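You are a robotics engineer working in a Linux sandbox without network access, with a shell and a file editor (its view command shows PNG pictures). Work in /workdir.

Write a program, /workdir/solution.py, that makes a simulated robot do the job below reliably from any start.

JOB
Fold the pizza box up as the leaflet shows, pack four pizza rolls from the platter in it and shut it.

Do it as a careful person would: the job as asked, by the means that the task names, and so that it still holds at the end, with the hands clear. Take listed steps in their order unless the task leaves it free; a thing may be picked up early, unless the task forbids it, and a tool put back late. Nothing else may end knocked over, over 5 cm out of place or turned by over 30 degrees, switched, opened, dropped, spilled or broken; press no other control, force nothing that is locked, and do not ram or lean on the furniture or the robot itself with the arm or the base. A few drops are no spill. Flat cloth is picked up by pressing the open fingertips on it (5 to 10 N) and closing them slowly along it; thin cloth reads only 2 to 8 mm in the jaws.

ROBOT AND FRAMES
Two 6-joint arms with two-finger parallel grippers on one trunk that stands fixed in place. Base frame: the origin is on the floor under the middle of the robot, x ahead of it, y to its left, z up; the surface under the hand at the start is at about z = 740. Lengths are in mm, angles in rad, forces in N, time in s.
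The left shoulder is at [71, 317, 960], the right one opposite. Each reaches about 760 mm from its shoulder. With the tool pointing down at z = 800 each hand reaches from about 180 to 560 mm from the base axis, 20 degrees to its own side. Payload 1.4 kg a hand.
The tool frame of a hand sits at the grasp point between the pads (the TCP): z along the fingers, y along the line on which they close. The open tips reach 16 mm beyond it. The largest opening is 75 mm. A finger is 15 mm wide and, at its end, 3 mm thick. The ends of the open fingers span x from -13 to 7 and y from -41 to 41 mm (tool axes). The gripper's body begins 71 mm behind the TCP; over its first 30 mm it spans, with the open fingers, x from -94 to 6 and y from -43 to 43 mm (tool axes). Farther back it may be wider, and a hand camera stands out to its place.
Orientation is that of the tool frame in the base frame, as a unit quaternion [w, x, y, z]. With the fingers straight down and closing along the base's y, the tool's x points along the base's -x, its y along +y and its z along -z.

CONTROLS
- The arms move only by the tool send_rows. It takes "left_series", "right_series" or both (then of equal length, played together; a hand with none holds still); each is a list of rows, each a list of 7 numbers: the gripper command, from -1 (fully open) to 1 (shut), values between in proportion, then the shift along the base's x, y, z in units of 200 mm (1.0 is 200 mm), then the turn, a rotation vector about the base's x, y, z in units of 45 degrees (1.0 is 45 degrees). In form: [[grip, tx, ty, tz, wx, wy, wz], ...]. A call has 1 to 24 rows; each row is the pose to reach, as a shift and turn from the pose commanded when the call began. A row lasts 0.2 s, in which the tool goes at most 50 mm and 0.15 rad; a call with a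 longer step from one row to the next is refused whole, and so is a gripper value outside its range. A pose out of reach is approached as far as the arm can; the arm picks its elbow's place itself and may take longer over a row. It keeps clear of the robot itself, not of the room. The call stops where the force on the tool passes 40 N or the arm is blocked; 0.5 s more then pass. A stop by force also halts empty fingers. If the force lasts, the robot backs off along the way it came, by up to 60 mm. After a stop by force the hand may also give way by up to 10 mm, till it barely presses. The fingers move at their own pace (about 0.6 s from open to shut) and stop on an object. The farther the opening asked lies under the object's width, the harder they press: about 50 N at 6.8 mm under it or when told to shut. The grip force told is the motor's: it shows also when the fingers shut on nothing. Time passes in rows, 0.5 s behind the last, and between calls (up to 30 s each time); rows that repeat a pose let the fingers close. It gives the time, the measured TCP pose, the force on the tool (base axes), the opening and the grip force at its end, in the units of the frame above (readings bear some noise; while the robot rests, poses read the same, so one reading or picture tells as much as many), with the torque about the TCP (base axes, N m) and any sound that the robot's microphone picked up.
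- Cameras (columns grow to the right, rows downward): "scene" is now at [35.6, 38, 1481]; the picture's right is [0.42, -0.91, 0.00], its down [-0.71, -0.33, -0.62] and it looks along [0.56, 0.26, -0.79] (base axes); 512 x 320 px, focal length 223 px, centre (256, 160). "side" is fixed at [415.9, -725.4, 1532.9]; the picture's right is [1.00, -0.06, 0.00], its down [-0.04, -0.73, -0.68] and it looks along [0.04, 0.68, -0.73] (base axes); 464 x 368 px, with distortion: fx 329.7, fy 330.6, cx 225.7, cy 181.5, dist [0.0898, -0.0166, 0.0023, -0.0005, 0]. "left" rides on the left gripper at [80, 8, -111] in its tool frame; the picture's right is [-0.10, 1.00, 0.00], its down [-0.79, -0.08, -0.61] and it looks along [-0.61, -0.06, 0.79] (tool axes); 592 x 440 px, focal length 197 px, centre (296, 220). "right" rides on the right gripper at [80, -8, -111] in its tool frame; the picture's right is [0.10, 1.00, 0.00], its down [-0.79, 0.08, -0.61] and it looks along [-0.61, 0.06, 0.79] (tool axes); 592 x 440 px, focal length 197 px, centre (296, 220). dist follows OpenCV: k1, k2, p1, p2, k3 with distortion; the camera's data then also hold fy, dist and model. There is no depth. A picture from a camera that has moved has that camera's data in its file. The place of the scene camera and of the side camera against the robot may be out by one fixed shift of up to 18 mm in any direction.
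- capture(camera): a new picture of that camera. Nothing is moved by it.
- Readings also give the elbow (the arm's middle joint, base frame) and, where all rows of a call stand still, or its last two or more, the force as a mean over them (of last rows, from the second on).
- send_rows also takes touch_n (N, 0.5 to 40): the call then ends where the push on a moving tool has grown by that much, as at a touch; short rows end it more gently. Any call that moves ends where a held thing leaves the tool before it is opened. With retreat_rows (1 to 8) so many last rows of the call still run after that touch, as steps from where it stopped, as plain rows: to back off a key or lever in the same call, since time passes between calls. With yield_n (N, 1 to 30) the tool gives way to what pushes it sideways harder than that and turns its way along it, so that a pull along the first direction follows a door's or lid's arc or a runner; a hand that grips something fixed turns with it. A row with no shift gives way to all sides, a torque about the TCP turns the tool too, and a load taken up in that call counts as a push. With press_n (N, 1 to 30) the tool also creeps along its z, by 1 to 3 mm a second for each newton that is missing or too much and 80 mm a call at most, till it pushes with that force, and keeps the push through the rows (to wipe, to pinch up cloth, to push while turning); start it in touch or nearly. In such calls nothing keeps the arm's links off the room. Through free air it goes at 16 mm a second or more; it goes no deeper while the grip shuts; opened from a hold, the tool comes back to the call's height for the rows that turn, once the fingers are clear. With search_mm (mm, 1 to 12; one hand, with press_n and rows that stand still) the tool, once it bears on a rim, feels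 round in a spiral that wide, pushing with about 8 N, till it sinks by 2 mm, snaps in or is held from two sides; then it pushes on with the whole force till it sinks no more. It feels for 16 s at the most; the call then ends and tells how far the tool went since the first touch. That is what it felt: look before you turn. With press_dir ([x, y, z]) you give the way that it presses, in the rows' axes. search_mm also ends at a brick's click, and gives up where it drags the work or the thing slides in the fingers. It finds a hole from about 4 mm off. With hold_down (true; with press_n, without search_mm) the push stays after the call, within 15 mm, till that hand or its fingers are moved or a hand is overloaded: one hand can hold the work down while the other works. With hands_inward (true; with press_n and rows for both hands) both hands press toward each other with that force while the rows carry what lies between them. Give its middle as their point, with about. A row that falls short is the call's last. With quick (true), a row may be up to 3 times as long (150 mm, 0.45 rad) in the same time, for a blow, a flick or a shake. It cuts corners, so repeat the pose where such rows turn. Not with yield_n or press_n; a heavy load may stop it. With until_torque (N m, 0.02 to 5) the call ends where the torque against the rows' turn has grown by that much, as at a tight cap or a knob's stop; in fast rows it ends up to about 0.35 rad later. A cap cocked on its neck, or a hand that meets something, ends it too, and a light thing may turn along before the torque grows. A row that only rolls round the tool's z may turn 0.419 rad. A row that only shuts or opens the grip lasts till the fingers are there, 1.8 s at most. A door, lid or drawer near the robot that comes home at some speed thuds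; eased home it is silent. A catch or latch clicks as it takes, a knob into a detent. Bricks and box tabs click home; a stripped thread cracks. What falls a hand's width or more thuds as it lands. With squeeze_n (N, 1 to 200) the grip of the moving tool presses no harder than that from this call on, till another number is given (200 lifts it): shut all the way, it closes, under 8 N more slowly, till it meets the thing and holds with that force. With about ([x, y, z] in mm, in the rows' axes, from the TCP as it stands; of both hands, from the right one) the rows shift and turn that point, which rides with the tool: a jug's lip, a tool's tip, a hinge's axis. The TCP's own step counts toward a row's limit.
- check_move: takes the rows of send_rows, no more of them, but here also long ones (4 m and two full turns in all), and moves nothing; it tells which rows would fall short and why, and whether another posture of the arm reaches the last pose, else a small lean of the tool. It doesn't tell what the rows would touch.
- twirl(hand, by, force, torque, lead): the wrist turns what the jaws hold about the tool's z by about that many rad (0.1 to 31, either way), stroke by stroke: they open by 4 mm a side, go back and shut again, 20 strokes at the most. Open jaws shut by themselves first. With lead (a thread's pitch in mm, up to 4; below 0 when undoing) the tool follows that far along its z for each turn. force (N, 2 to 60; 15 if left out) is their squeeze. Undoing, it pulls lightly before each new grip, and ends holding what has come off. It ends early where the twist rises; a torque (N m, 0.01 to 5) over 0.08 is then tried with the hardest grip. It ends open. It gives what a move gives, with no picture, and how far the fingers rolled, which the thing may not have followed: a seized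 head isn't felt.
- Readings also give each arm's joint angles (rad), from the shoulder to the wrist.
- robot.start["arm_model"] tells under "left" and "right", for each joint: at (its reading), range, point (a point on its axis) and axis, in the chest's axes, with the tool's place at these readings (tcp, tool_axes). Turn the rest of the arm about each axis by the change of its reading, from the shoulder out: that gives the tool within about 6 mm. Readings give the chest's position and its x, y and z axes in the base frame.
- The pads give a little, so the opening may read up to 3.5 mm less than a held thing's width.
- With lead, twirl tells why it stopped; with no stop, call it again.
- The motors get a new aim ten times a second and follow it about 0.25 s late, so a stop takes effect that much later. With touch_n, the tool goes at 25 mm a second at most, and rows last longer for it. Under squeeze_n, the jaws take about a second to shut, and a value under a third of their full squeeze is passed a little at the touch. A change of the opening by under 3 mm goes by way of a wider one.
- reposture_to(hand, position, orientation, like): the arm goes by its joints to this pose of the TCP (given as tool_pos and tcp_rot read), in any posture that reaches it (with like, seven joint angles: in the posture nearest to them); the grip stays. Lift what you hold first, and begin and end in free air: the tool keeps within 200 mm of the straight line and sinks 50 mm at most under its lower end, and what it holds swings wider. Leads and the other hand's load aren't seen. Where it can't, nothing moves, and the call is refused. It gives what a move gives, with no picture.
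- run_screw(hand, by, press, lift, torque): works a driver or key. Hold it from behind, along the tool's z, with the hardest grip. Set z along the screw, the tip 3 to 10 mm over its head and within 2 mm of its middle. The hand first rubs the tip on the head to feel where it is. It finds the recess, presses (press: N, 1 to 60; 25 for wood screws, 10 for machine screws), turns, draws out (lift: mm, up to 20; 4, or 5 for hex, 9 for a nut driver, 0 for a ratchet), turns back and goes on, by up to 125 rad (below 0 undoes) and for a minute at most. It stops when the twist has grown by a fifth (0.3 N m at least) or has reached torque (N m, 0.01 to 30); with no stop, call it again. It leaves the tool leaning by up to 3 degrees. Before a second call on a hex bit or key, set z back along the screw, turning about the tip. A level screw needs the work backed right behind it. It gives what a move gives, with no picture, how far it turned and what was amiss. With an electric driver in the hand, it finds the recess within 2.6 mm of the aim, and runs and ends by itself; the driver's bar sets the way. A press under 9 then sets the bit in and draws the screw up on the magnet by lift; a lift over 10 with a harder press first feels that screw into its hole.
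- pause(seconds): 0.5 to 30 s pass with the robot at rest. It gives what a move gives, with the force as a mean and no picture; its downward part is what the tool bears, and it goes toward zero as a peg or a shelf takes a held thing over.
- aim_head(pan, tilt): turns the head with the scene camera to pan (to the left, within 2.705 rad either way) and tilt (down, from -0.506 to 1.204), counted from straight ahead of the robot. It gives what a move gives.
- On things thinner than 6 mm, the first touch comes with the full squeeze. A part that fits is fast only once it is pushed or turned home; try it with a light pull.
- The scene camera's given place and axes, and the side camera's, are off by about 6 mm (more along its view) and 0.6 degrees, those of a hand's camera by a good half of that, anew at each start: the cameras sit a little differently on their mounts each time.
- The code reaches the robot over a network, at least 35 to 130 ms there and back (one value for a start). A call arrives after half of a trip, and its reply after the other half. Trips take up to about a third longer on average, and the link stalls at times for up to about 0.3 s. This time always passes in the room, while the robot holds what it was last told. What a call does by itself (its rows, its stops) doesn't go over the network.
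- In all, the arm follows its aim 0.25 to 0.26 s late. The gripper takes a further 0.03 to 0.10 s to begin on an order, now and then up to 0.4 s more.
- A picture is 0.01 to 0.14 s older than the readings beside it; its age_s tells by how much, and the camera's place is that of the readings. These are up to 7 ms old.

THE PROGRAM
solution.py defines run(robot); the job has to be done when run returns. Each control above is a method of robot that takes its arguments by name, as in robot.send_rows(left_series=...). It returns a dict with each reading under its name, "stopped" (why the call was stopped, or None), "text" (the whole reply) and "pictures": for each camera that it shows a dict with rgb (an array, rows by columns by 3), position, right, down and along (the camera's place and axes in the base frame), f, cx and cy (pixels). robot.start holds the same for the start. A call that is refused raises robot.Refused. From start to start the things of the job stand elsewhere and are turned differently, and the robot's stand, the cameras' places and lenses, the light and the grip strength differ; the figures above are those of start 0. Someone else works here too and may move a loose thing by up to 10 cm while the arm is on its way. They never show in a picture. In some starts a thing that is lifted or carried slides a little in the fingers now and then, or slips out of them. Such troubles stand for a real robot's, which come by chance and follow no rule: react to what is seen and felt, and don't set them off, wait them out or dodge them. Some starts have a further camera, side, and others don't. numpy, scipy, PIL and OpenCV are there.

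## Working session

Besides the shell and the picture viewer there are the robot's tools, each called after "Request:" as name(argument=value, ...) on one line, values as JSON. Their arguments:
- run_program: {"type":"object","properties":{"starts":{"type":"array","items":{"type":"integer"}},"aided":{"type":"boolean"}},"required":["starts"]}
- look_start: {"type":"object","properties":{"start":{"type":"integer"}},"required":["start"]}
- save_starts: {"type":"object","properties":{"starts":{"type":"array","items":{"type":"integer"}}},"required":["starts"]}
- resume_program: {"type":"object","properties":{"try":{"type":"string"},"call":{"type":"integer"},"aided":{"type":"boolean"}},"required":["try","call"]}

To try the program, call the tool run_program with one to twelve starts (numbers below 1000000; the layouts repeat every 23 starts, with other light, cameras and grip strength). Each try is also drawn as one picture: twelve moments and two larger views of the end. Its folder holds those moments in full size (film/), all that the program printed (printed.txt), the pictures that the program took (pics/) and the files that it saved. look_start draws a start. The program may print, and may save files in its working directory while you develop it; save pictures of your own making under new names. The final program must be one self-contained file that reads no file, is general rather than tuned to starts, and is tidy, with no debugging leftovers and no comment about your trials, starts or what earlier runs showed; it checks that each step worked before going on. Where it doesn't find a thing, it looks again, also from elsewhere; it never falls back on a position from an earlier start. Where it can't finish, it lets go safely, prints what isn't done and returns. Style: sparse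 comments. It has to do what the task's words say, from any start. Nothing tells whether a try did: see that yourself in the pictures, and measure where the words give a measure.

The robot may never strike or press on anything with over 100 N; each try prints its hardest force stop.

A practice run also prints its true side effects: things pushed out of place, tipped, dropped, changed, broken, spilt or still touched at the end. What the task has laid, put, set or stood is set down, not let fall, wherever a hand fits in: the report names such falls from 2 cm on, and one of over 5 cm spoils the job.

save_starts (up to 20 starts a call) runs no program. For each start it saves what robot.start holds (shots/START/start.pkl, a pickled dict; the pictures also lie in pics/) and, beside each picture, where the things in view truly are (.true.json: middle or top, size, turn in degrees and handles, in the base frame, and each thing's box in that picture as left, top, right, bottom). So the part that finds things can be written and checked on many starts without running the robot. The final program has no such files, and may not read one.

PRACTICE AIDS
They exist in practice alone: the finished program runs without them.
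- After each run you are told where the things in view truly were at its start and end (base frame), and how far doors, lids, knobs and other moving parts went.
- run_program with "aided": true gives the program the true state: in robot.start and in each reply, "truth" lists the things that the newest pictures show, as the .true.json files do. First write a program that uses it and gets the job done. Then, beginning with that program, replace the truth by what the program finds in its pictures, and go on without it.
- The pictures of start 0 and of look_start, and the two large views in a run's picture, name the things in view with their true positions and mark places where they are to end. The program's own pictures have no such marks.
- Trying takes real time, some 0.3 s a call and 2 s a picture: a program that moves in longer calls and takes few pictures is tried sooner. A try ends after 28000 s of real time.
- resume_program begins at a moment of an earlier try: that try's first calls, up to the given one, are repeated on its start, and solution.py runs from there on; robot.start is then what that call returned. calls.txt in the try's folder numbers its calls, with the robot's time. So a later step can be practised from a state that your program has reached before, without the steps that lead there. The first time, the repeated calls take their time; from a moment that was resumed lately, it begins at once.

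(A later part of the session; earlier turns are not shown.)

```bash
cd /workdir && sed -n 520,1030p solution.py
```

```text
        return None
    return end + a[i] * along + b[np.where(blob[i - 5:i + 1])[1]].mean() * across


def hand_eye(pictures, mount):
    """The camera's place on the hand, from where it shows the open fingertips, or None."""
    seen = [[u for u in (fingertip_pixel(p, mount, tip) for p in pictures) if u is not None]
            for tip in FINGERTIPS]
    if not all(seen):
        return None
    seen, shift = np.array([np.median(u, 0) for u in seen]), np.zeros(3)

    def error(shift):
        return (project(pictures[0], apply(inv(T(None, shift) @ mount), FINGERTIPS)) - seen).ravel()

    for _ in range(4):
        slope = np.array([error(shift + .1 * e) - error(shift) for e in np.eye(3)]).T * 10
        shift -= np.linalg.lstsq(slope, error(shift), rcond=None)[0]
    return T(None, shift) @ mount if abs(error(shift)).max() < 1.5 else None


def own_hand(picture, mount, gap):
    """A mask of what the gripper hides from its own camera."""
    mask, y = np.zeros(picture['rgb'].shape[:2], np.uint8), gap / 2
    for side, part in product((1, -1), (
            [(6, -9, -114), (6, 21, -114), (6, 22, -90), (6, -9, -90)],
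            [(6, -9, -96), (6, 31, -95), (6, 43, -78), (6, 37, -58), (6, -9, -58)],
            [(6, y - 1, 18), (6, y + 4, 18), (-8, y - 1, 17), (6, y + 22, -48),
             (6, y + 22, -75), (6, y - 2, -64), (-52, y - 1, -56)])):
        corners = project(picture, apply(inv(mount), np.multiply(part, [1, side, 1])))
        cv2.fillConvexPoly(mask, cv2.convexHull(np.int32(corners)), 1)
    return cv2.dilate(mask, np.ones((7, 7)))


def ray_hits(panel_poses, eye, P):
    """For rays from the eye through P: how far behind P they meet each panel."""
    out, length = np.full((len(P), len(NAMES)), np.inf), norm(P - eye, axis=1)
    for i, (A, (normals, offsets)) in enumerate(zip(panel_poses, HULLS)):
        start, way = (eye - A[:3, 3]) @ A[:3, :3], (P - eye) @ A[:3, :3]
        t = -start[2] / (way[:, 2] + 1e-9)
        hit = (t > 0) & ((start[:2] + t[:, None] * way[:, :2]) @ normals.T < offsets).all(1)
        out[hit, i] = ((t - 1) * length)[hit]
    out[np.arange(len(P)), EDGE_PANEL] = np.inf
    return out.min(1)


def edges_seen(panel_poses, eye, edge, back):
    """The edges' two rims, tangents and outward ways; which show, and which against the table."""
    A = panel_poses[EDGE_PANEL]
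    P = np.einsum('nij,nj->ni', A[:, :3, :3], EDGE_POINT) + A[:, :3, 3]
    N, Z = np.einsum('nij,nj->ni', A[:, :3, :3], EDGE_NORMAL), A[:, :3, 2]
    view = (eye - P) / norm(eye - P, axis=1)[:, None]
    facing = (Z * view).sum(1)
    half = 1.5 * Z * np.sign(facing)[:, None]
    near = P + half
    far = np.where(((N * view).sum(1) > 0)[:, None], P - half, near)
    tangent = np.cross(Z, N)
    outward = np.cross(tangent, view)
    outward *= (np.sign((outward * N).sum(1)) / (norm(outward, axis=1) + 1e-9))[:, None]
    behind = ray_hits(panel_poses, eye, far + 1.5 * outward)
    ground = eye[0] + view[:, 0] * (TABLE - eye[2]) / np.maximum(view[:, 2], 1e-3)
    free = np.isinf(behind) & (ground > edge) & (ground < back)
    free |= (behind < 5) & (abs(facing) > .2)
    return near, far, tangent, outward, ray_hits(panel_poses, eye, near) > -3, free


class View:
    """A picture of a hand's camera, made ready for finding the card's edges."""

    def __init__(self, hand, q, picture, hidden):
        self.hand, self.q, self.picture, self.hidden = hand, q, picture, hidden
        rgb = np.float32(picture['rgb'])
        R, _, B = cv2.GaussianBlur(rgb, (0, 0), 1).transpose(2, 0, 1)
        cast = np.median((B / (R + 1))[-40:-5, 270:320])
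        blue = np.maximum(B / cast - 1.06 * R, 0)
        self.grey = np.maximum(cv2.GaussianBlur(rgb[..., 0], (0, 0), .7) - 1.3 * blue, 0)
        dark = np.uint8((blue < .12 * R + 1) & (rgb.max(2) < .42 * np.percentile(self.grey, 85)))
        dark = cv2.morphologyEx(dark, cv2.MORPH_OPEN, np.ones((6, 6)))
        rolls = cv2.morphologyEx(orange(rgb), cv2.MORPH_OPEN, np.ones((13, 13)))
        self.covered = hidden | cv2.dilate(dark | rolls, np.ones((7, 7)))

    def search(self, pixels, normals, reach, free):
        """Along each normal: the best edge's offset and strength, and whether the place shows."""
        t = np.arange(-np.ceil(reach.max()) - 1, np.ceil(reach.max()) + 1.1, .5)
        X = pixels[:, None] + t[None, :, None] * normals[:, None]
        grey = map_coordinates(self.grey, [X[..., 1], X[..., 0]], order=1, cval=np.nan)
        shows = map_coordinates(self.covered, [X[..., 1], X[..., 0]], order=0, cval=1)[:, 1:-1] == 0
        step = np.nan_to_num(2 * (grey[:, :-2] - grey[:, 2:]) / (grey[:, :-2] + grey[:, 2:] + 20))
        step, t = np.where(free[:, None], step, abs(step)) * shows, t[1:-1]
        weight = np.exp(-.5 * (t / reach[:, None])**2) * (abs(t) <= reach[:, None])
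        k = np.clip((np.sqrt(np.maximum(step, 0)) * weight).argmax(1), 1, len(t) - 2)
        a, b, c = (step[np.arange(len(k)), k + j] for j in (-1, 0, 1))
        shows = shows[:, len(t) // 2]
        found = (b > np.where(free, .06, .035)) & (b >= .9 * np.maximum(a, c)) & (a > 0) & (c > 0)
        fine = np.clip(.25 * (a - c) / np.minimum(a - 2 * b + c, -1e-6), -.5, .5)
        return t[k] + fine, b * (found & shows), shows


def arm_states(first, end):
    return {hand: np.arange(first, end) + 18 + 24 * i for i, hand in enumerate(HANDS)}


STATES, ANGLES = 66, np.arange(4, 18)
OFFSET, PLAY, CAMERA = arm_states(0, 6), arm_states(6, 12), arm_states(12, 15)
SHIFT, TILT, SAG = arm_states(15, 18), arm_states(18, 20), arm_states(20, 24)
PLAY_SPREAD = rad([.2, .15, .2, .45, .45, .35])
TILT_CENTRE = [400, 0, 760]


class Estimate:
    """A Kalman filter of the box's x, y, yaw and level, of its creases and of the arms' errors."""

    def __init__(self):
        self.x, spread = np.zeros(STATES), np.full(STATES, 1e-3)
        self.x[2:4], spread[:4] = [np.pi / 2, TABLE], [18, 18, .04, 1.5]
        for hand in HANDS:
            spread[OFFSET[hand]], spread[PLAY[hand]] = rad([.8, .8, .8, 3, 2, 3.5]), PLAY_SPREAD
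            spread[CAMERA[hand]], spread[SHIFT[hand]], spread[TILT[hand]] = rad(.4), 15, rad(.5)
            spread[SAG[hand]] = rad([.04, .05, .25, .3])
            self.x[SAG[hand]], self.x[TILT[hand]] = rad([.04, .06, .85, .85]), rad([0, -.6])
        spread[SHIFT[RIGHT][:2]] = 1
        self.P = np.diag(spread**2)
        self.eye, self.last_q, self.locked, self.edge, self.leaflet = {}, {}, False, 0, []
        self.fitting = self.showing = np.zeros(len(NAMES))
        self.count = self.share = self.surprise = 0

    def box(self, x=None):
        x = self.x if x is None else x
        return T(rotv([0, 0, x[2]]), x[[0, 1, 3]])

    def angle(self, name):
        return np.degrees(self.x[ANGLES[HINGES.index(name)]])

    def guess(self, name, deg, spread):
        i = ANGLES[HINGES.index(name)]
        self.P[i] = self.P[:, i] = 0
        self.x[i], self.P[i, i] = rad(deg), rad(spread)**2

    def lock(self):
        self.locked = True
        for name, deg in LOCKED.items():
            self.guess(name, deg, .2)

    def shake(self, mm, deg):
        self.P[[0, 1, 2], [0, 1, 2]] += [mm**2, mm**2, rad(deg)**2]

    def place(self, x_y_yaw, mm, deg):
        self.x[:3] = x_y_yaw
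        self.P[:3] = self.P[:, :3] = 0
        self.shake(mm, deg)

    def joint_error(self, hand, q, x=None):
        x = self.x if x is None else x
        return x[OFFSET[hand]] + x[PLAY[hand]] + np.r_[0, x[SAG[hand]] * gravity_load(hand, q), 0]

    def footing(self, hand, x):
        return T(None, x[SHIFT[hand]]) @ about(TILT_CENTRE, [*x[TILT[hand]], 0])

    def tool(self, hand, q):
        """Where the tool truly is at these readings."""
        return self.footing(hand, self.x) @ fk(hand, q + self.joint_error(hand, q))

    def reading(self, hand, M):
        """The pose that is read when the tool truly is at M."""
        q = ik(hand, inv(self.footing(hand, self.x)) @ M)[0]
        return fk(hand, q - self.joint_error(hand, q))

    def camera(self, hand, q, x=None):
        """The camera's true pose; also the tool's, and the joints' axes."""
        x = self.x if x is None else x
        A, points, axes = joint_axes(hand, q + self.joint_error(hand, q, x))
        M = self.footing(hand, x)
        A = M @ A
        C = about(A[:3, 3], A[:3, :3] @ x[CAMERA[hand]]) @ A @ self.eye[hand]
        return C, A, apply(M, points), axes @ M[:3, :3].T

    def moved(self, hand, q):
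        """Forgets the joints' play as far as they have turned, and lets the creases drift."""
        i, turned = PLAY[hand], abs(q - self.last_q.get(hand, q))
        kept = np.ones(STATES)
        kept[i] = np.exp(-turned / .15 - turned.max())
        self.x *= kept
        self.P *= np.outer(kept, kept)
        self.P[i, i] += PLAY_SPREAD**2 * (1 - kept[i]**2)
        self.P[ANGLES, ANGLES] += rad(.5)**2 * (self.x[ANGLES] > .1) * list(map(self.loose, HINGES))
        self.last_q[hand] = q

    def loose(self, name):
        return not (self.locked and name in LOCKED)

    def expected_edges(self, view, x):
        """For each edge point in view: panel, pixel, normal, width, freedom, weight, Jacobian."""
        hand, picture, B, F = view.hand, view.picture, self.box(x), frames(x[ANGLES])
        C, A, points, axes = self.camera(hand, view.q, x)
        Ci, poses = inv(C), np.array([B @ F[name] for name in NAMES])
        back = min(self.leaflet, default=[np.inf])[0]
        near, far, tangent, outward, seen, free = edges_seen(poses, C[:3, 3], self.edge, back)
        Pc = apply(Ci, near)
        u = project(picture, Pc)
        seen &= EDGE_WHEN_LOCKED if self.locked else EDGE_CUT
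        seen &= (Pc[:, 2] > 25) & ((u > 2) & (u < np.subtract(view.grey.shape[::-1], 3))).all(1)
        t = project(picture, apply(Ci, near + .5 * tangent)) - u
        length = norm(t, axis=1) + 1e-9
        n = np.c_[t[:, 1], -t[:, 0]] / length[:, None]
        n *= np.sign(((project(picture, apply(Ci, near + .5 * outward)) - u) * n).sum(1))[:, None]
        width = np.maximum(((project(picture, apply(Ci, far)) - u) * n).sum(1), 0)
        depth = np.maximum(Pc[:, 2:], 1)
        slope = np.c_[n, -(n * Pc[:, :2]).sum(1) / depth[:, 0]] * picture['f'] / depth @ C[:3, :3].T
        moment = np.cross(near, slope)

        def turning(points, axes):
            return moment @ axes.T - slope @ np.cross(axes, points).T

        creases = [(apply(pose, [*PANELS[name][1], 0]),
                    pose[:3, :3] @ np.cross([*PANELS[name][2], 0], UP))
                   for pose, name in zip(poses[1:], HINGES)]
        J = np.zeros((len(u), STATES))
        J[:, [0, 1, 3]], J[:, 2:3] = slope, turning(B[None, :3, 3], UP[None])
        J[:, ANGLES] = turning(*map(np.array, zip(*creases))) * MOVED_BY[EDGE_PANEL]
        J[:, OFFSET[hand]] = J[:, PLAY[hand]] = -turning(points, axes)
        J[:, CAMERA[hand]] = -turning(A[:3, 3], A[:3, :3].T)
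        J[:, SHIFT[hand]], J[:, TILT[hand]] = -slope, -turning(TILT_CENTRE, np.eye(3)[:2])
        J[:, SAG[hand]] = J[:, OFFSET[hand][1:5]] * gravity_load(hand, view.q)
        return [a[seen] for a in (EDGE_PANEL, u, n, width, free, np.minimum(2 * length, 1), J)]

    def updated(self, view, skip=(), start=None):
        """A copy that is fitted to the view's edges, and the merit of that fit."""
        new = copy.deepcopy(self)
        new.count = new.share = 0
        x, P = (self.x if start is None else start).copy(), self.P
        information = np.linalg.inv(P)
        used = np.array([not any(hangs_on(name, root) for root in skip) for name in NAMES])
        for softness in (1000, 400, 150, 60, 25, 10, 4, 2, 1, 1):
            panel, u, n, width, free, weight, J = self.expected_edges(view, x)
            if len(u) < 10:
                return new, 0
            reach = np.clip(3 * np.sqrt(abs(((J @ P) * J).sum(1))) + 1.5 + width / 2, 2, 45)
            if start is not None:
                reach = np.minimum(reach, 6 + width / 2)
            offset, strength, shows = view.search(u + n * width[:, None] / 2, n, reach, free)
            found, dx = (strength > 0) & used[panel], np.zeros(STATES)
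            for _ in range(4):
                miss = offset + width / 2 - J @ dx
                miss = np.where(abs(miss - width) < abs(miss), miss - width, miss)
                w = found * weight / (1 + (miss / np.maximum(reach / 4, .6))**2)
                w /= 2 * softness * (1 + .3 * width)
                hessian = information + J.T @ (J * w[:, None])
                dx += np.linalg.solve(hessian, J.T @ (w * miss) - information @ (x + dx - self.x))
            x, P = x + dx, np.linalg.inv(hessian)
        new.x, new.P = x, (P + P.T) / 2
        fits, shows = found & (abs(miss) < 1.2), shows & used[panel]
        new.fitting, new.showing = (np.bincount(panel, w, len(NAMES)) for w in (fits, shows))
        new.count = fits.sum()
        new.share = new.count / max(new.count + (shows & ~fits) @ np.where(free, 1, .4), 1)
        new.surprise = (x - self.x) @ information @ (x - self.x)
        return new, new.count * (1.5 - .5 / max(new.share, .1)) - .3 * new.surprise

    def score(self, view, **degrees):
        """How well the view shows the outline with these creases at these angles."""
        x = self.x.copy()
        for name, deg in degrees.items():
            x[ANGLES[HINGES.index(name)]] = rad(deg)
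        _, u, n, width, free, weight, _ = self.expected_edges(view, x)
        if not len(u):
            return 0
        offset, strength, shows = view.search(u + n * width[:, None] / 2, n, 2.5 + width / 2, free)
        near = np.exp(-np.maximum(abs(offset) - width / 2, 0)**2 / 8)
        return weight @ (np.minimum(strength / .12, 1) * near - .5 * shows)


# ---- Moving and looking

class Arms:
    """Moves the hands to true poses in the box frame, and keeps track of the box."""

    def __init__(self, robot):
        self.robot, self.last, self.est = robot, robot.start, Estimate()
        self.command = {hand: self.read(hand) for hand in HANDS}
        self.opening = {hand: 75. for hand in HANDS}
        self.bias = {hand: np.zeros(3) for hand in HANDS}
        self.unsure, self.rolls, self.clicked = {}, [], False
        self.random = np.random.default_rng(0)

    @property
    def box(self):
        return self.est.box()

    @property
    def angles(self):
        return self.est.x[ANGLES]

    def crease(self, name):
        return crease(self.angles, name)

    def read(self, hand):
        w, *xyz = self.last[hand + '_tcp_rot']
        return T(Rotation.from_quat([*xyz, w]).as_matrix(), self.last[hand + '_tool_pos'])

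    def q(self, hand):
        return ik(hand, self.read(hand))[0]

    def at(self, hand):
        return inv(self.box) @ self.est.tool(hand, self.q(hand))

    def tip(self, hand):
        return apply(self.at(hand), [0, 0, 16])

    def jaws(self, hand):
        return self.last[hand + '_finger_gap']

    def tip_jacobian(self, hand, q, y=0):
        A, points, axes = joint_axes(hand, q)
        return np.cross(axes, (apply(A, [1, y, 16]) - points) / 1000)

    def aim(self, hand, M, force=None, y=0):
        """The command for a pose, led beyond it so that the soft joints give this force."""
        A = self.est.reading(hand, T(None, self.bias[hand]) @ self.box @ M)
        if force is None:
            return A
        q = ik(hand, A)[0]
        lead = self.tip_jacobian(hand, q, y) @ self.box[:3, :3] @ force / STIFFNESS
        X = fk(hand, q + lead)
        return fk(hand, q + lead / max(1, apart(A, X, 105, .36), abs(X[2, 3] - A[2, 3]) / 75))

    def row(self, hand, M, gap):
        shift, turn = change(self.command[hand], M)
        return [float(v) for v in (np.clip(1 - gap / 37.5, -1, 1), *shift / 200, *turn / rad(45))]

    def play(self, hand, way, step=40, turn=.13, resumes=3, **options):
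        """Sends the arm through pairs of a command and an opening; False if it was stopped."""
        A, gap, rows = self.command[hand], self.opening[hand], []
        reached = A
        for M, wanted in way:
            gap = gap if wanted is None else wanted
            for X in between(A, M, step, turn):
                if ik(hand, X)[1] < -.25:
                    raise Stuck('a pose is out of reach')
                rows += [(Y, gap) for Y in between(reached, within_reach(hand, X), 49.5, .1495)]
                reached = rows[-1][0]
            A = M
        while rows:
            size = int(np.ceil(len(rows) / np.ceil(len(rows) / 24)))
            series = [self.row(hand, M, gap) for M, gap in rows[:size]]
            self.last = self.robot.send_rows(**{hand + '_series': series}, **options)
            text = self.last['text']
            self.clicked |= 'click' in text
            cut = re.search(r'(?:stopped in|out of reach.*?) rows? (\d+)', text)
            done = min(int(cut[1]), size) if cut else size
            self.command[hand], self.opening[hand] = rows[done - 1]
            if self.last['stopped']:
                self.command[hand] = self.read(hand)
                if resumes and 'left the tool' in text:
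                    return self.play(hand, rows[done - 1:], step, turn, resumes - 1, **options)
            if cut or self.last['stopped']:
                return False
            rows = rows[size:]
        return True

    def move(self, hand, way, **options):
        """The way holds a pose and an opening, and where it presses a force and the tip's y."""
        commands = [(self.aim(hand, M, *push), gap) for M, gap, *push in way]
        return self.play(hand, commands, **options)

    def to(self, hand, M, gap=None, force=None, **options):
        return self.move(hand, [(M, gap, force)], **options)

    def stay(self, hand, rows, gap=None, **options):
        return self.play(hand, [(self.command[hand], gap)] * rows, **options)

    def wait(self, seconds):
        self.last = self.robot.pause(seconds=seconds)

    def exact(self, hand, M, gap=None, tolerance=1.5):
        """Goes to a pose and makes up for what friction and sag leave short."""
        for k in range(4):
            self.to(hand, M, gap)
            error = self.box[:3, :3] @ (M - self.at(hand))[:3, 3]
            if norm(error) < tolerance or k == 3:
                return
            self.bias[hand] = np.clip(self.bias[hand] + np.clip(.8 * error, -8, 8), -15, 15)

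    def follow(self, hand, M, gap=None, most=18, tolerance=2, tries=2):
        """Goes to a pose against a light resistance; gives how far the tip stays short."""
        q = ik(hand, self.aim(hand, M))[0]
        for _ in range(tries):
            lag = ik(hand, self.command[hand])[0] - self.q(hand)
            J = self.tip_jacobian(hand, self.q(hand)) / np.sqrt(STIFFNESS)[:, None]
            push = norm(np.linalg.lstsq(J, lag * np.sqrt(STIFFNESS), rcond=None)[0])
            going = self.play(hand, [(fk(hand, q + lag * min(1, most / (push + .01))), gap)], 12)
            short = norm(apply(M, [0, 0, 16]) - self.tip(hand))
            if short < tolerance or not going:
                break
        return short

    def clearance(self, hand, Q, gap, skip=(), fingers=True, others=None):
        """For each posture, the least clearance from room, card, rolls and the other arm."""
        P, r = spheres(hand, Q + self.est.joint_error(hand, Q[-1]), gap)
        near = clear_of_card(P, self.box, self.angles, skip)
        for xy in self.rolls:
            near = np.minimum(near, np.hypot(np.maximum(norm(P[..., :2] - xy, axis=-1) - 26, 0),
                                             np.maximum(P[..., 2] - TABLE - 24, 0)))
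        mate = other(hand)
        arms = [clear_of_arm(P, r, *spheres(mate, q, self.jaws(mate))) - 10
                for q in ([self.q(mate)] if others is None else others)]
        things = (near - r)[:, :None if fingers else -FINGER_BEADS].min(1)
        return np.min([clear_of_room(P, r, self.est.leaflet), things, *arms], 0)

    def route(self, hand, goal, gap):
        """Postures that lead to a command through free air, and their spare clearance."""
        poses = self.read(hand), goal
        ends = postures(hand, poses)[0]
        slack = self.clearance(hand, ends, gap) - 3

        def judge(via):
            stops = [ends[0], *via, ends[1]]
            Q = np.vstack([np.linspace(a, b, int(abs(b - a).max() / .07) + 2)[1:]
                           for a, b in zip(stops, stops[1:])])
            need = np.min([d + 60 * abs(Q - q).max(1) for d, q in zip(slack, ends)], 0)
            return Q, (self.clearance(hand, Q, gap) - np.minimum(need, 22)).min()

        best = judge([])
        for k in range(150):
            if best[1] >= 0:
                break
            lift, via = (30, 60, 100, 150)[k % 4], []
            for M, q in zip(poses, ends):
                higher, margin = ik(hand, raised(M, lift))
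                via.append(higher if margin > 0 else q - [0, lift / 400, 0, 0, 0, 0])
            if k > 3:
                detour = np.mean(via, 0) + self.random.normal(0, .35, 6) * [1, 1, 1, 1.5, 1.5, 1]
                via = [via[0], detour, via[1]][k % 3 == 0:3 - (k % 5 == 0)]
            via = np.clip(via, LIMITS[:, 0] + .05, LIMITS[:, 1] - .05)
            best = max(best, judge(via), key=lambda t: t[1])
        return best

    def resync(self, hand):
        astray = apart(self.command[hand], self.read(hand), 11, .05) > 1
        if astray:
            self.command[hand] = self.read(hand)
        return astray

    def travel(self, hand, M, gap=None, least=-15):
        self.bias[hand] = np.zeros(3)
        gap, goal = self.opening[hand] if gap is None else gap, self.aim(hand, M)
        Q, spare = self.route(hand, goal, gap)
        if spare < least:
            raise Stuck('there is no clear way')
        self.resync(hand)
        arrived = self.play(hand, [(fk(hand, q), gap) for q in Q[(len(Q) - 1) % 2::2]], 48, .145)
        if not arrived or self.resync(hand) and not self.play(hand, [(goal, gap)]):
            raise Stuck('the arm was stopped on its way')

    def park(self, hand):
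        if apart(self.read(hand), PARKED[hand], 60, .3) < 1:
            return
        q = self.q(hand)
        if q[2] < .9:
            self.play(hand, [(fk(hand, q + [0, -.35, .45, -.1, 0, 0]), None)])
        self.travel(hand, inv(self.box) @ PARKED[hand], least=-np.inf)

    def rate(self, hand, poses, gap=20, skip=NAMES, fingers=False, others=None):
        """Up to 1 for poses well within reach and clear; minus infinity if they won't do."""
        if any(ik(hand, self.box @ M)[1] < -.2 for M in poses[::-1]):
            return -np.inf
        Q, margin = postures(hand, [self.aim(hand, M) for M in poses])
        clear = self.clearance(hand, Q, gap, skip, fingers, others).min() if margin > .02 else -99
        if clear < -3:
            return -np.inf
        return min(margin / .25, clear / 15, 1) - (clear < 0) - .02 * abs(Q[0] - self.q(hand)).max()

    def choose(self, hand, options, poses, cost=lambda *option: 0, **room):
        top, best = -np.inf, None
        for option in sorted(options, key=lambda option: cost(*option)):
            if 1 - cost(*option) > top:
                score = self.rate(hand, poses(*option), **room) - cost(*option)
                if score > top:
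                    top, best = score, option
        if best is None:
            raise Stuck('the place is out of reach')
        return best

    def approach(self, hand, opening, options, poses, *cost, **room):
        """Goes to the first pose of the best option, and makes sure that the box is still there."""
        options = list(options)
        unseen = 0
        for _ in range(5):
            best, before = self.choose(hand, options, poses, *cost, **room), self.box
            self.travel(hand, poses(*best)[0], opening)
            if unseen == 2:
                return best
            seen, kept = self.look(hand), apart(before, self.box, 15, .08) < 1
            if seen and kept:
                return best
            unseen = unseen + 1 if kept else 0
            if apart(before, self.box, 45, .2) > 1:
                break
        raise Stuck('the box is no longer where it was')

    def capture(self, camera):
        return self.robot.capture(camera=camera)['pictures'][camera]

    def arm_mask(self, picture, hands):
        mask = np.zeros(picture['rgb'].shape[:2], np.uint8)
        for hand in hands:
            P, radii = spheres(hand, self.q(hand), self.jaws(hand))
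            P = apply(inv(camera_pose(picture)), P[0])
            for u, p, r in zip(project(picture, P), P, radii):
                if p[2] > r + 20:
                    size = (r + 12) * picture['f'] * norm(p) / p[2]**2
                    cv2.circle(mask, (int(u[0]), int(u[1])), int(size), 1, -1)
        return mask
```

```bash
cd /workdir && sed -n 1030,1530p solution.py
```

```text
        return mask

    def view(self, hand, q=None, picture=None):
        picture = picture or self.capture(hand)
        hidden = self.arm_mask(picture, [other(hand)])
        hidden |= own_hand(picture, self.est.eye[hand], self.jaws(hand))
        return View(hand, self.q(hand) if q is None else q, picture, hidden)

    def priors(self, view):
        """Ever wider beliefs of where the box is, each with the trust that it deserves."""
        for wide in (0, 1, 2.5):
            prior, i = copy.deepcopy(self.est), PLAY[view.hand]
            prior.P[i, i] += (wide * PLAY_SPREAD)**2
            prior.shake(5 * wide, 2 * wide)
            yield prior, 1 - .04 * wide
        C = self.est.camera(view.hand, view.q)[0]
        for _, *place in locate(view.picture, view.hidden, C, self.angles, self.est.x[:3], 126, 40):
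            prior = copy.deepcopy(self.est)
            prior.place(place, 8, 3)
            yield prior, .8

    def explain(self, view, prior):
        """Fits a belief to a view, searching the angles of creases that are unsure or amiss."""
        new, merit = prior.updated(view, self.unsure)
        if new.share < .5:
            return new, merit
        again = False
        for name, fitting, showing in zip(HINGES, new.fitting[1:], new.showing[1:]):
            amiss = showing >= 12 and fitting < .3 * showing
            if new.loose(name) and (name in self.unsure or amiss):
                low, high = self.unsure.get(name, (-9, 111))
                tried = np.r_[new.angle(name), np.arange(low, high + 1, 3.)]
                scores = [new.score(view, **{name: a}) - abs(a - tried[0]) / 20 for a in tried]
                if name in self.unsure or max(scores) > scores[0] + 8:
                    again = True
                    for estimate in (prior, new):
                        estimate.guess(name, tried[np.argmax(scores)], 3)
        return prior.updated(view, start=new.x) if again else (new, merit)

    def fit(self, view):
        """Updates the estimate from a view, if the view bears it out."""
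        self.est.moved(view.hand, view.q)
        fits = []
        for k, (prior, trust) in enumerate(self.priors(view)):
            new, merit = self.explain(view, prior)
            fits.append((merit * trust, new))
            if trust < .85:  # the arm's errors may account for what looks like a move of the box
                unmoved = copy.deepcopy(self.est)
                unmoved.x[ANGLES] = prior.x[ANGLES]
                new, merit = unmoved.updated(view, start=new.x)
                fits.append((merit * (new.surprise < 30), new))
            new = max(fits, key=lambda t: t[0])[1]
            if new.count > 40 and new.share > (.84 if k < 2 else .66 if new.locked else .72):
                break
        good = new.count > 40 and new.share > (.56 if new.count > 100 else .66)
        if good:
            self.est, self.unsure = new, {}
        return good

    def viewpoint(self, hand, X, Y, z, leans, azimuths=range(0, 360, 30), gap=None):
        def poses(azimuth, lean):
            return [over(X, Y, z, azimuth, lean)]

        best = self.choose(hand, product(azimuths, leans), poses, gap=75, skip=(), fingers=True)
        self.travel(hand, poses(*best)[0], gap)

    def expect(self, **spans):
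        """For creases just worked on: the least, the likeliest and the greatest angle."""
        for name, (low, likely, high) in spans.items():
            self.est.guess(name, likely, 4)
            self.unsure[name] = low, high

    def look(self, hand):
        """Finds the box again; False if the hand had to go elsewhere for it."""
        if self.fit(self.view(hand)):
            return True
        self.est.shake(10, 4)
        self.look_around(hand)
        return False

    def look_around(self, hand):
        for X, Y, z in ((0, 30, 130), (-100, 60, 170), (70, 40, 110), (130, 0, 100)):
            try:
                self.viewpoint(hand, X, Y, z, (-35, -15, 15, 35))
            except Stuck:
                continue
            if self.fit(self.view(hand)):
                return
        raise Stuck('the box is not to be seen')

    def survey(self, hand, spots):
        """Learns the errors of an arm and of its camera from views of the blank."""
        shots = []
        for k, (X, Y, z, lean) in enumerate(spots):
            try:
                self.viewpoint(hand, X, Y, z, (-lean, lean), range(20 * k, 360, 60), 75)
            except Stuck:
                continue
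            shots.append((self.q(hand), self.capture(hand)))
            mount = inv(self.read(hand)) @ camera_pose(shots[-1][1])
        if not shots:
            raise Stuck('the blank is out of reach')
        eye = hand_eye([picture for _, picture in shots], mount)
        self.est.eye[hand] = mount if eye is None else eye
        if not [shot for shot in shots if self.fit(self.view(hand, *shot))]:
            del self.est.eye[hand]
            raise Stuck('the blank is not to be seen')


# ---- The job

ALONG = {'nS': (0, -45, 45), 'fS': (0, -45, 45), 'nW': (-10, 20, -40), 'fW': (-10, 20, -40),
         'FL': (0, -35, 35)}
PEAK = {'nS': 138, 'fS': 138, 'nW': 144, 'fW': 144, 'FL': 105}
FLIPS = (0, 1)
QUARTERS = np.array([(-1, -1), (-1, 1), (1, -1), (1, 1)])
SHUT = dict(BW=89, LID=92, FL=87)
HEAD_TILT = 1.


def grasp(xy, z, yaw, tilt):
    R = rz(yaw) @ ry(-tilt) @ DOWN
    return T(R, [*xy, z] - R @ [0, 0, 12])


def packed(xy):
    return abs(xy).max() < 80


def free_spots(rolls):
    """The roomiest place in each quarter of the box that can take another roll."""
    def room(spot):
        return min([72] + [norm(spot - xy) for xy in rolls])

    best = [max((quarter * xy for xy in product((37, 43, 49), repeat=2)),
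                key=lambda spot: room(spot) - norm(spot) / 2) for quarter in QUARTERS]
    return [spot for spot in best if room(spot) > 60]


def rocked(deg):
    """The motion that tips the box back over its rear crease."""
    return about([-96.6, 0, 0], [0, -rad(deg), 0])


class Job(Arms):

    def __init__(self, robot):
        super().__init__(robot)
        self.bends = dict.fromkeys(HINGES, 0)
        self.head_error, self.tried = np.zeros(2), []

    # Finding things

    def overview(self, pan=0):
        for hand in HANDS:
            self.park(hand)
        self.robot.aim_head(pan=pan, tilt=HEAD_TILT)
        picture = self.capture('scene')
        return picture, T(None, [*self.head_error, 0]) @ camera_pose(picture)

    def spot_box(self, picture, C):
        score, *place = locate(picture, self.arm_mask(picture, HANDS), C, self.angles,
                               (440, -190, np.pi / 2), 266, 90)[0]
        return np.array(place) if score > .3 else None

    def read_room(self, picture, C):
        self.est.edge = table_edge(picture, C)
        self.rolls = find_rolls(picture, C, self.est.edge)
        self.est.leaflet = leaflet_foot(picture, C, self.est.edge, self.box, self.rolls)

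    def find(self):
        for pan in (0, -.4, .4):
            picture, C = self.overview(pan)
            place = self.spot_box(picture, C)
            if place is not None:
                break
        else:
            raise Stuck('the box is not to be seen')
        self.est.place(place, 20, 2.5)
        if RIGHT in self.est.eye:
            self.est.P[SHIFT[LEFT][:2], SHIFT[LEFT][:2]] += 12**2
            self.look_around(RIGHT)
            return
        self.read_room(picture, C)
        self.survey(RIGHT, [(-20, 0, 50, 0), (-130, 20, 90, 20), (-230, 30, 90, 20),
                            (-30, 30, 70, 20)])
        picture, C = self.overview()
        place = self.spot_box(picture, C)
        if place is not None and norm(self.est.x[:2] - place[:2]) < 55:
            self.head_error = self.est.x[:2] - place[:2]
            self.read_room(picture, T(None, [*self.head_error, 0]) @ C)

    def on_table(self, point):
        return apply(self.box, point)[0] > self.est.edge + 6

    # Moving the box

    def wall(self, name, X, flip, pitch=0, lean=0, depth=22, angle=None):
        """The pose that grips a side wall."""
        angle = angle or self.est.angle(name)
        return finger(self.crease(name), X if name == 'nS' else -X, *polar(48.3 - depth, angle),
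                      angle + lean, 0, flip, pitch)

    def grip(self, hand, M, gap=30):
        self.exact(hand, M, gap)
        self.to(hand, M, 0, squeeze_n=200)
        self.stay(hand, 1)
        return self.jaws(hand) > .8

    def let_go(self, hand, M, gap=30, lift=50):
        self.to(hand, M, gap)
        self.to(hand, raised(M, lift))

    def off_wall(self, name):
        """The motion that slips the open fingers off a side wall."""
        return T(None, self.crease(name)[:3, :3] @ [0, *polar(45, self.est.angle(name))])

    def take_wall(self, name, M):
        gap = np.clip(self.est.angle(name) / 2, 28, 42)
        self.exact(RIGHT, self.off_wall(name) @ M, gap, 2.5)
        return self.grip(RIGHT, M, gap)

    def way_to(self, goal):
        return between(np.eye(4), inv(self.box) @ goal, 15, .06)

    def shift(self, goal):
        """Slides the box toward a pose by one of its side walls."""
        self.park(LEFT)
        way = self.way_to(goal)
        options = product((1, .5), self.walls(), (-40, 30), FLIPS, (0, -20, 20), (0, 10, 25))

        def poses(part, *option):
            M, last = self.wall(*option, depth=24), int(part * (len(way) - 1))
            return [self.off_wall(option[0]) @ M, M, way[last // 2] @ M, way[last] @ M]

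        def cost(part, name, X, flip, pitch, lean):
            return 2 - 2 * part + .3 * (name == 'fS') + X / 400 + abs(pitch) / 100 + lean / 50

        part, *option = self.approach(RIGHT, 30, options, poses, cost, gap=30)
        M, way = self.wall(*option, depth=24), self.way_to(goal)
        held, motion = self.take_wall(option[0], M), np.eye(4)
        if held:
            start = self.at(RIGHT)
            self.move(RIGHT, [(X @ M, 0) for X in way[:int(part * (len(way) - 1)) + 1]])
            motion = self.at(RIGHT) @ inv(start)
        self.move(RIGHT, [(motion @ M, 30)] * 2 + [(motion @ self.off_wall(option[0]) @ M, 30)])
        self.est.x[:3] = x_y_yaw(self.box @ motion)
        self.est.shake(6, 4)
        self.look(RIGHT)

    def drag(self, goal):
        """Draws the flat blank toward a pose under the open fingertips."""
        def poses(X, Y, azimuth):
            M = over(X, Y, 3, azimuth)
            return [raised(M, 40), M, T(None, shift) @ M]

        shift = (inv(self.box) @ goal)[:3, 3]
        shift *= min(1, 90 / (norm(shift) + 1))
        places = product((0, -60, 60, -200), (0, 45), range(0, 360, 45))
        options = [o for o in places if self.on_table([o[0], o[1] + 40, 0])]
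        _, M, end = poses(*self.approach(RIGHT, 75, options, poses, gap=75))
        self.exact(RIGHT, raised(M, 8), 75, 2)
        self.move(RIGHT, [(M, 75, [0, 0, -n]) for n in (0, 5, 10)]
                  + [(X, 75, [0, 0, -10]) for X in between(M, end, 12, 1)])
        self.to(RIGHT, raised(self.at(RIGHT), 45))
        self.est.x[:2] += (self.box[:3, :3] @ shift)[:2] * .7
        self.est.shake(20, 5)
        self.look(RIGHT)

    def stand(self, x, y=-190, front=200):
        """A pose for the box near x and y: safely on the table, its front clear of the platter."""
        x = max(x, self.est.edge + 55)
        y = min([y] + [b - 76 - front for a, b in self.rolls if abs(a - x) < 165 and b > 0])
        return T(rz(90), [x, y, self.box[2, 3]])

    def settle(self, goal, mm=14):
        for k in range(5):
            if apart(self.box, goal, mm + 2 * k, rad(4)) < 1:
                return
            self.shift(goal)
        raise Stuck('the box does not stay where it is put')

    # Creasing the sides, the wings and the flap

    def pinch_pose(self, name, x, flip, inside, phi, gap):
        """The inner fingertip stands on the card inside the crease."""
        return finger(self.crease(name), x, -inside, 1.5, phi, gap, flip, 0, -1)

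    def pins(self, name, inside):
        return [(x, flip) for x, flip in product(ALONG[name], FLIPS)
                if self.on_table(apply(self.crease(name), [x, -inside, 0]))]

    def pinch_plan(self, name):
        inside = min(68 - WIDTH[name], 22)

        def poses(*option):
            M = self.pinch_pose(name, *option, inside, 86, 73)
            return [raised(M, 45), M, self.pinch_pose(name, *option, inside, 118, 50)]

        return self.pins(name, inside), poses, lambda x, flip: abs(x) / 200

    def pinch(self, name):
        """Lifts a flat panel: one finger pins the card, the other rolls the panel's edge up."""
        k = sum(tried == name for tried, _ in self.tried)
        phi, margin = (86, 85.2, 86.8, 84.5, 87.5)[k % 5], (6, 6, 11)[k % 3]
        options, poses, cost = self.pinch_plan(name)
        option = self.approach(RIGHT, 73, options, poses,
                               lambda *o: cost(*o) + self.tried.count((name, o)) / 6, gap=70)
        self.tried.append((name, option))
        start, inside = self.est.angle(name), min(74 - margin - WIDTH[name], 22)
        span = WIDTH[name] * np.cos(rad(start)) + inside
        wide, tight, side = span + margin, WIDTH[name] - 13, -(-1)**option[1]
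        force = self.crease(name)[:3, :3] @ [0, -3, -21]

        def pose(phi, gap):
            return self.pinch_pose(name, *option, inside, phi, gap)

        self.exact(RIGHT, raised(pose(phi, wide), 10), wide, 1)
        press = [(pose(phi, wide), wide, k * force, side * wide / 2) for k in (0, .15, .4, .7, 1)]
        shut = [(pose(phi, span), tight, force, side * span / 2)] * 3
        roll = [(pose(a, span - (a - 87)**2 / 200), tight, force, side * span / 2)
                for a in np.linspace(phi, 118, 6)[1:]]
        if (self.move(RIGHT, [(raised(pose(phi, wide), 4), wide)] + press)
                and self.move(RIGHT, shut, squeeze_n=13)):
            self.move(RIGHT, roll, step=49, turn=.149)
        held = self.jaws(RIGHT) > tight + 4
        if held:
            self.wait(4)
        self.to(RIGHT, self.at(RIGHT), wide)
        self.to(RIGHT, raised(pose(112, wide), 50), squeeze_n=200)
        self.est.shake(3, 1)
        self.expect(**{name: (start - 3, max(start + 4, 18 * held), start + (27 if held else 15))})
        self.look(RIGHT)

    def crimp_pose(self, name, x, flip, pitch, angle, phi, depth, gap):
        """The outer finger lies under the panel's edge, with so much of it beyond the edge."""
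        tip = polar(WIDTH[name], angle) - polar(depth, phi) + polar(1.5, phi - 90)
        return finger(self.crease(name), x, *tip, phi, gap, flip, pitch, 1)

    def crimp_depth(self, name, start, phi):
        return min((WIDTH[name] * np.sin(rad(start)) - .5) / np.sin(rad(phi)), 18)

    def crimp_plan(self, name, turns):
        start, peak = max(self.est.angle(name), 15), PEAK[name]

        def poses(x, flip, pitch, phi, turn):
            depth = self.crimp_depth(name, start, phi)
            out = [self.crimp_pose(name, x, flip, pitch, a, max(a, phi), depth, 20)
                   for a in (start, 90, turn)]
            return [drawn_back(out[0], 38)] + out

        def cost(x, flip, pitch, phi, turn):
            return abs(x) / 200 + abs(pitch) / 150 + phi / 45 - turn / 40 + .8 * (turn < peak)

        return (product(ALONG[name], FLIPS, (0, -20, 20, -40),
                        sorted({max(phi, start) for phi in (55, 70, 84)}), turns), poses, cost)

    def crimp(self, name):
        """Grips a lifted panel, bends it far over and holds it; False if the fingers missed."""
        peak = PEAK[name]
        turns = [peak] if name == 'FL' else [peak + 8, peak + 4, peak, 128, 112, 96]
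        *place, phi, turn = self.approach(RIGHT, 30, *self.crimp_plan(name, turns),
                                          skip=branch(name))
        start, seconds = max(self.est.angle(name), 12), .5 if name == 'FL' else 10
        phi = max(phi, start)
        depth = self.crimp_depth(name, start, phi)
        gap = min(depth * np.tan(rad(phi - start)) + 3, .8 * WIDTH[name])

        def pose(angle, gap=3):
            return self.crimp_pose(name, *place, angle, max(angle, phi), depth, gap)

        wide = T(None, self.crease(name)[:3, :3] @ [0, *polar(3, phi - 90)]) @ pose(start, gap + 7)
        self.exact(RIGHT, drawn_back(wide, depth + 8), gap + 7)
        self.to(RIGHT, wide, step=5)
        self.exact(RIGHT, wide, gap + 7, 1.3)
        self.move(RIGHT, [(pose(start, gap), 0)] * 2, squeeze_n=200)
        held, rest = self.jaws(RIGHT) > .8, lasting(turn, seconds + .5)
        if held:
            held = self.move(RIGHT, [(pose(a), 0) for a in np.linspace(start, turn, 12)[1:]])
            self.wait(seconds)
            held, back = held and .8 < self.jaws(RIGHT) < 5, max(rest, phi - 10)
            self.move(RIGHT, [(pose(a), 0) for a in np.linspace(turn, back, 6)[1:]])
            self.let_go(RIGHT, pose(back), 25, 45)
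        else:
            self.to(RIGHT, drawn_back(pose(start, gap), 45), 30)
        self.est.shake(8, 3)
        self.expect(**{name: (rest - 21, rest, rest + 3) if held else (0, start, 81)})
        self.bends[name] += held and turn >= peak
        self.look(RIGHT)
        return held

    def squeeze_span(self, name):
        """How far a standing panel's edge lies outside its crease, and the pinning tip inside."""
        edge = WIDTH[name] * np.cos(rad(max(self.est.angle(name), 55))) + 1.5
        return edge, min(68 - edge, 42)

    def squeeze_plan(self, name):
        inside = self.squeeze_span(name)[1]

        def poses(*option):
            M = self.pinch_pose(name, *option, inside, 95, 75)
            return [raised(M, 60), M, self.pinch_pose(name, *option, inside, 122, 50)]

        return self.pins(name, inside), poses, lambda x, flip: abs(x) / 200

    def squeeze(self, name, top=122):
        """Pins the card inside a standing panel and shuts the jaws to lay the panel nearly flat."""
        option = self.approach(RIGHT, 75, *self.squeeze_plan(name), gap=70)
        (edge, inside), peak = self.squeeze_span(name), PEAK[name] + 14
        touch = inside + edge - 5
        end = ((1.5 + inside * np.sin(rad(peak)) + 1.5 * np.cos(rad(peak)))
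               / np.sin(rad(peak - top + 90)))

        def row(phi, gap, share=1, inward=2):
            force = self.crease(name)[:3, :3] @ [0, -inward, -22] * share
            return (self.pinch_pose(name, *option, inside, phi, gap), gap, force,
                    -(-1)**option[1] * gap / 2)

        self.exact(RIGHT, raised(row(95, 75)[0], 10), 75, 2)
        roll = zip(np.linspace(95, top, 6), np.linspace(70, touch, 6))
        shut = np.linspace(touch - 4, end - 1.5, max(int((touch - end - 3) / 4), 2))
        done = (self.move(RIGHT, [row(95, 75, k) for k in (0, .3, .65, 1)], squeeze_n=200)
                and self.move(RIGHT, [row(*r) for r in roll])
                and self.move(RIGHT, [row(top, gap, 1, 6) for gap in shut]))
        if done:
            self.wait(8)
            self.bends[name] += 1
        self.move(RIGHT, [row(top, gap, done) for gap in np.linspace(end + 5, touch, 5)]
                  + [row(100, 70)[:2]])
        self.to(RIGHT, raised(row(95, 70)[0], 60))
        self.est.shake(4, 2)
        rest = lasting(PEAK[name] if name in ('nS', 'fS') else peak, 8)
        self.expect(**{name: (rest - 45, rest, rest + 4)})
        self.look(RIGHT)

    def creased(self, name):
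        """The oftener a panel has been bent all the way, the less its looks count."""
        short = lasting(PEAK[name], 1 if name == 'FL' else 10) - self.est.angle(name)
        return self.bends[name] and short < 2 + 4 * self.bends[name]

    def access(self, plan, **room):
        """How well the right hand gets at a place, up to 0.6."""
        (options, poses, _), top = plan, -1
        for option in options:
            if top < .6:
                top = max(top, self.rate(RIGHT, poses(*option), **room))
        return min(top, .6)

    def ease(self, name, box):
        """With the box at this pose: how well the fingers get at a panel for each stage left."""
        kept, self.est = self.est, copy.deepcopy(self.est)
        self.est.place(x_y_yaw(box), 1, 1)
        angle, rates = self.est.angle(name), []
        if angle < 15:
            rates.append(self.access(self.pinch_plan(name), gap=70))
        if angle < 58 or name == 'FL':
            rates.append(self.access(self.crimp_plan(name, [105]), skip=branch(name)))
        if name != 'FL':
            rates.append(max(self.access(self.crimp_plan(name, [PEAK[name]]), skip=branch(name)),
                             self.access(self.squeeze_plan(name), gap=70) - .3))
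        self.est = kept
        return np.array(rates)

    def best_stand(self, name):
        goals = [self.stand(x, y, 100 if self.est.locked else 200)
                 for x, y in product(range(355, 480, 12), (-190, -160))]
        rates = [self.ease(name, goal) for goal in goals]
        rates = np.reshape([r[0] + r.min() / 2 for r in rates], (-1, 2))
        rates[1:-1] = (rates[:-2] + 2 * rates[1:-1] + rates[2:]) / 4
        away = [abs(goal[0, 3] - 390) + abs(goal[1, 3] + 190) for goal in goals]
        return goals[np.argmax(rates.ravel() - np.divide(away, 600))]

    def walls(self):
        return [name for name in ('nS', 'fS') if self.est.angle(name) > 33]

    def fold(self, name, enough):
        """Works on a panel, as suits its angle, till that is enough."""
        for k in range(20):
            if enough(name):
                return
            self.park(LEFT)
            rates = self.ease(name, self.box)
            if self.walls() and (rates[0] < .1 or k == 0 and rates.min() < .25):
                self.settle(self.best_stand(name), 7)
            angle = self.est.angle(name)
            if angle < 15:
                self.pinch(name)
            elif angle > 58 and name != 'FL' and (self.bends[name] % 2 or self.access(
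                    self.crimp_plan(name, [PEAK[name]]), skip=branch(name)) < .1):
                self.squeeze(name)
            elif not self.crimp(name) and self.est.angle(name) < 30:
                self.pinch(name)
        raise Stuck('a panel does not stay folded')

    def sides(self):
        for _ in range(5):
            if self.walls():
                break
            rate, name = max((self.ease(name, self.box)[:2].min(), name) for name in ('nS', 'fS'))
            if rate > 0:
                self.fold(name, lambda name: self.walls())
```

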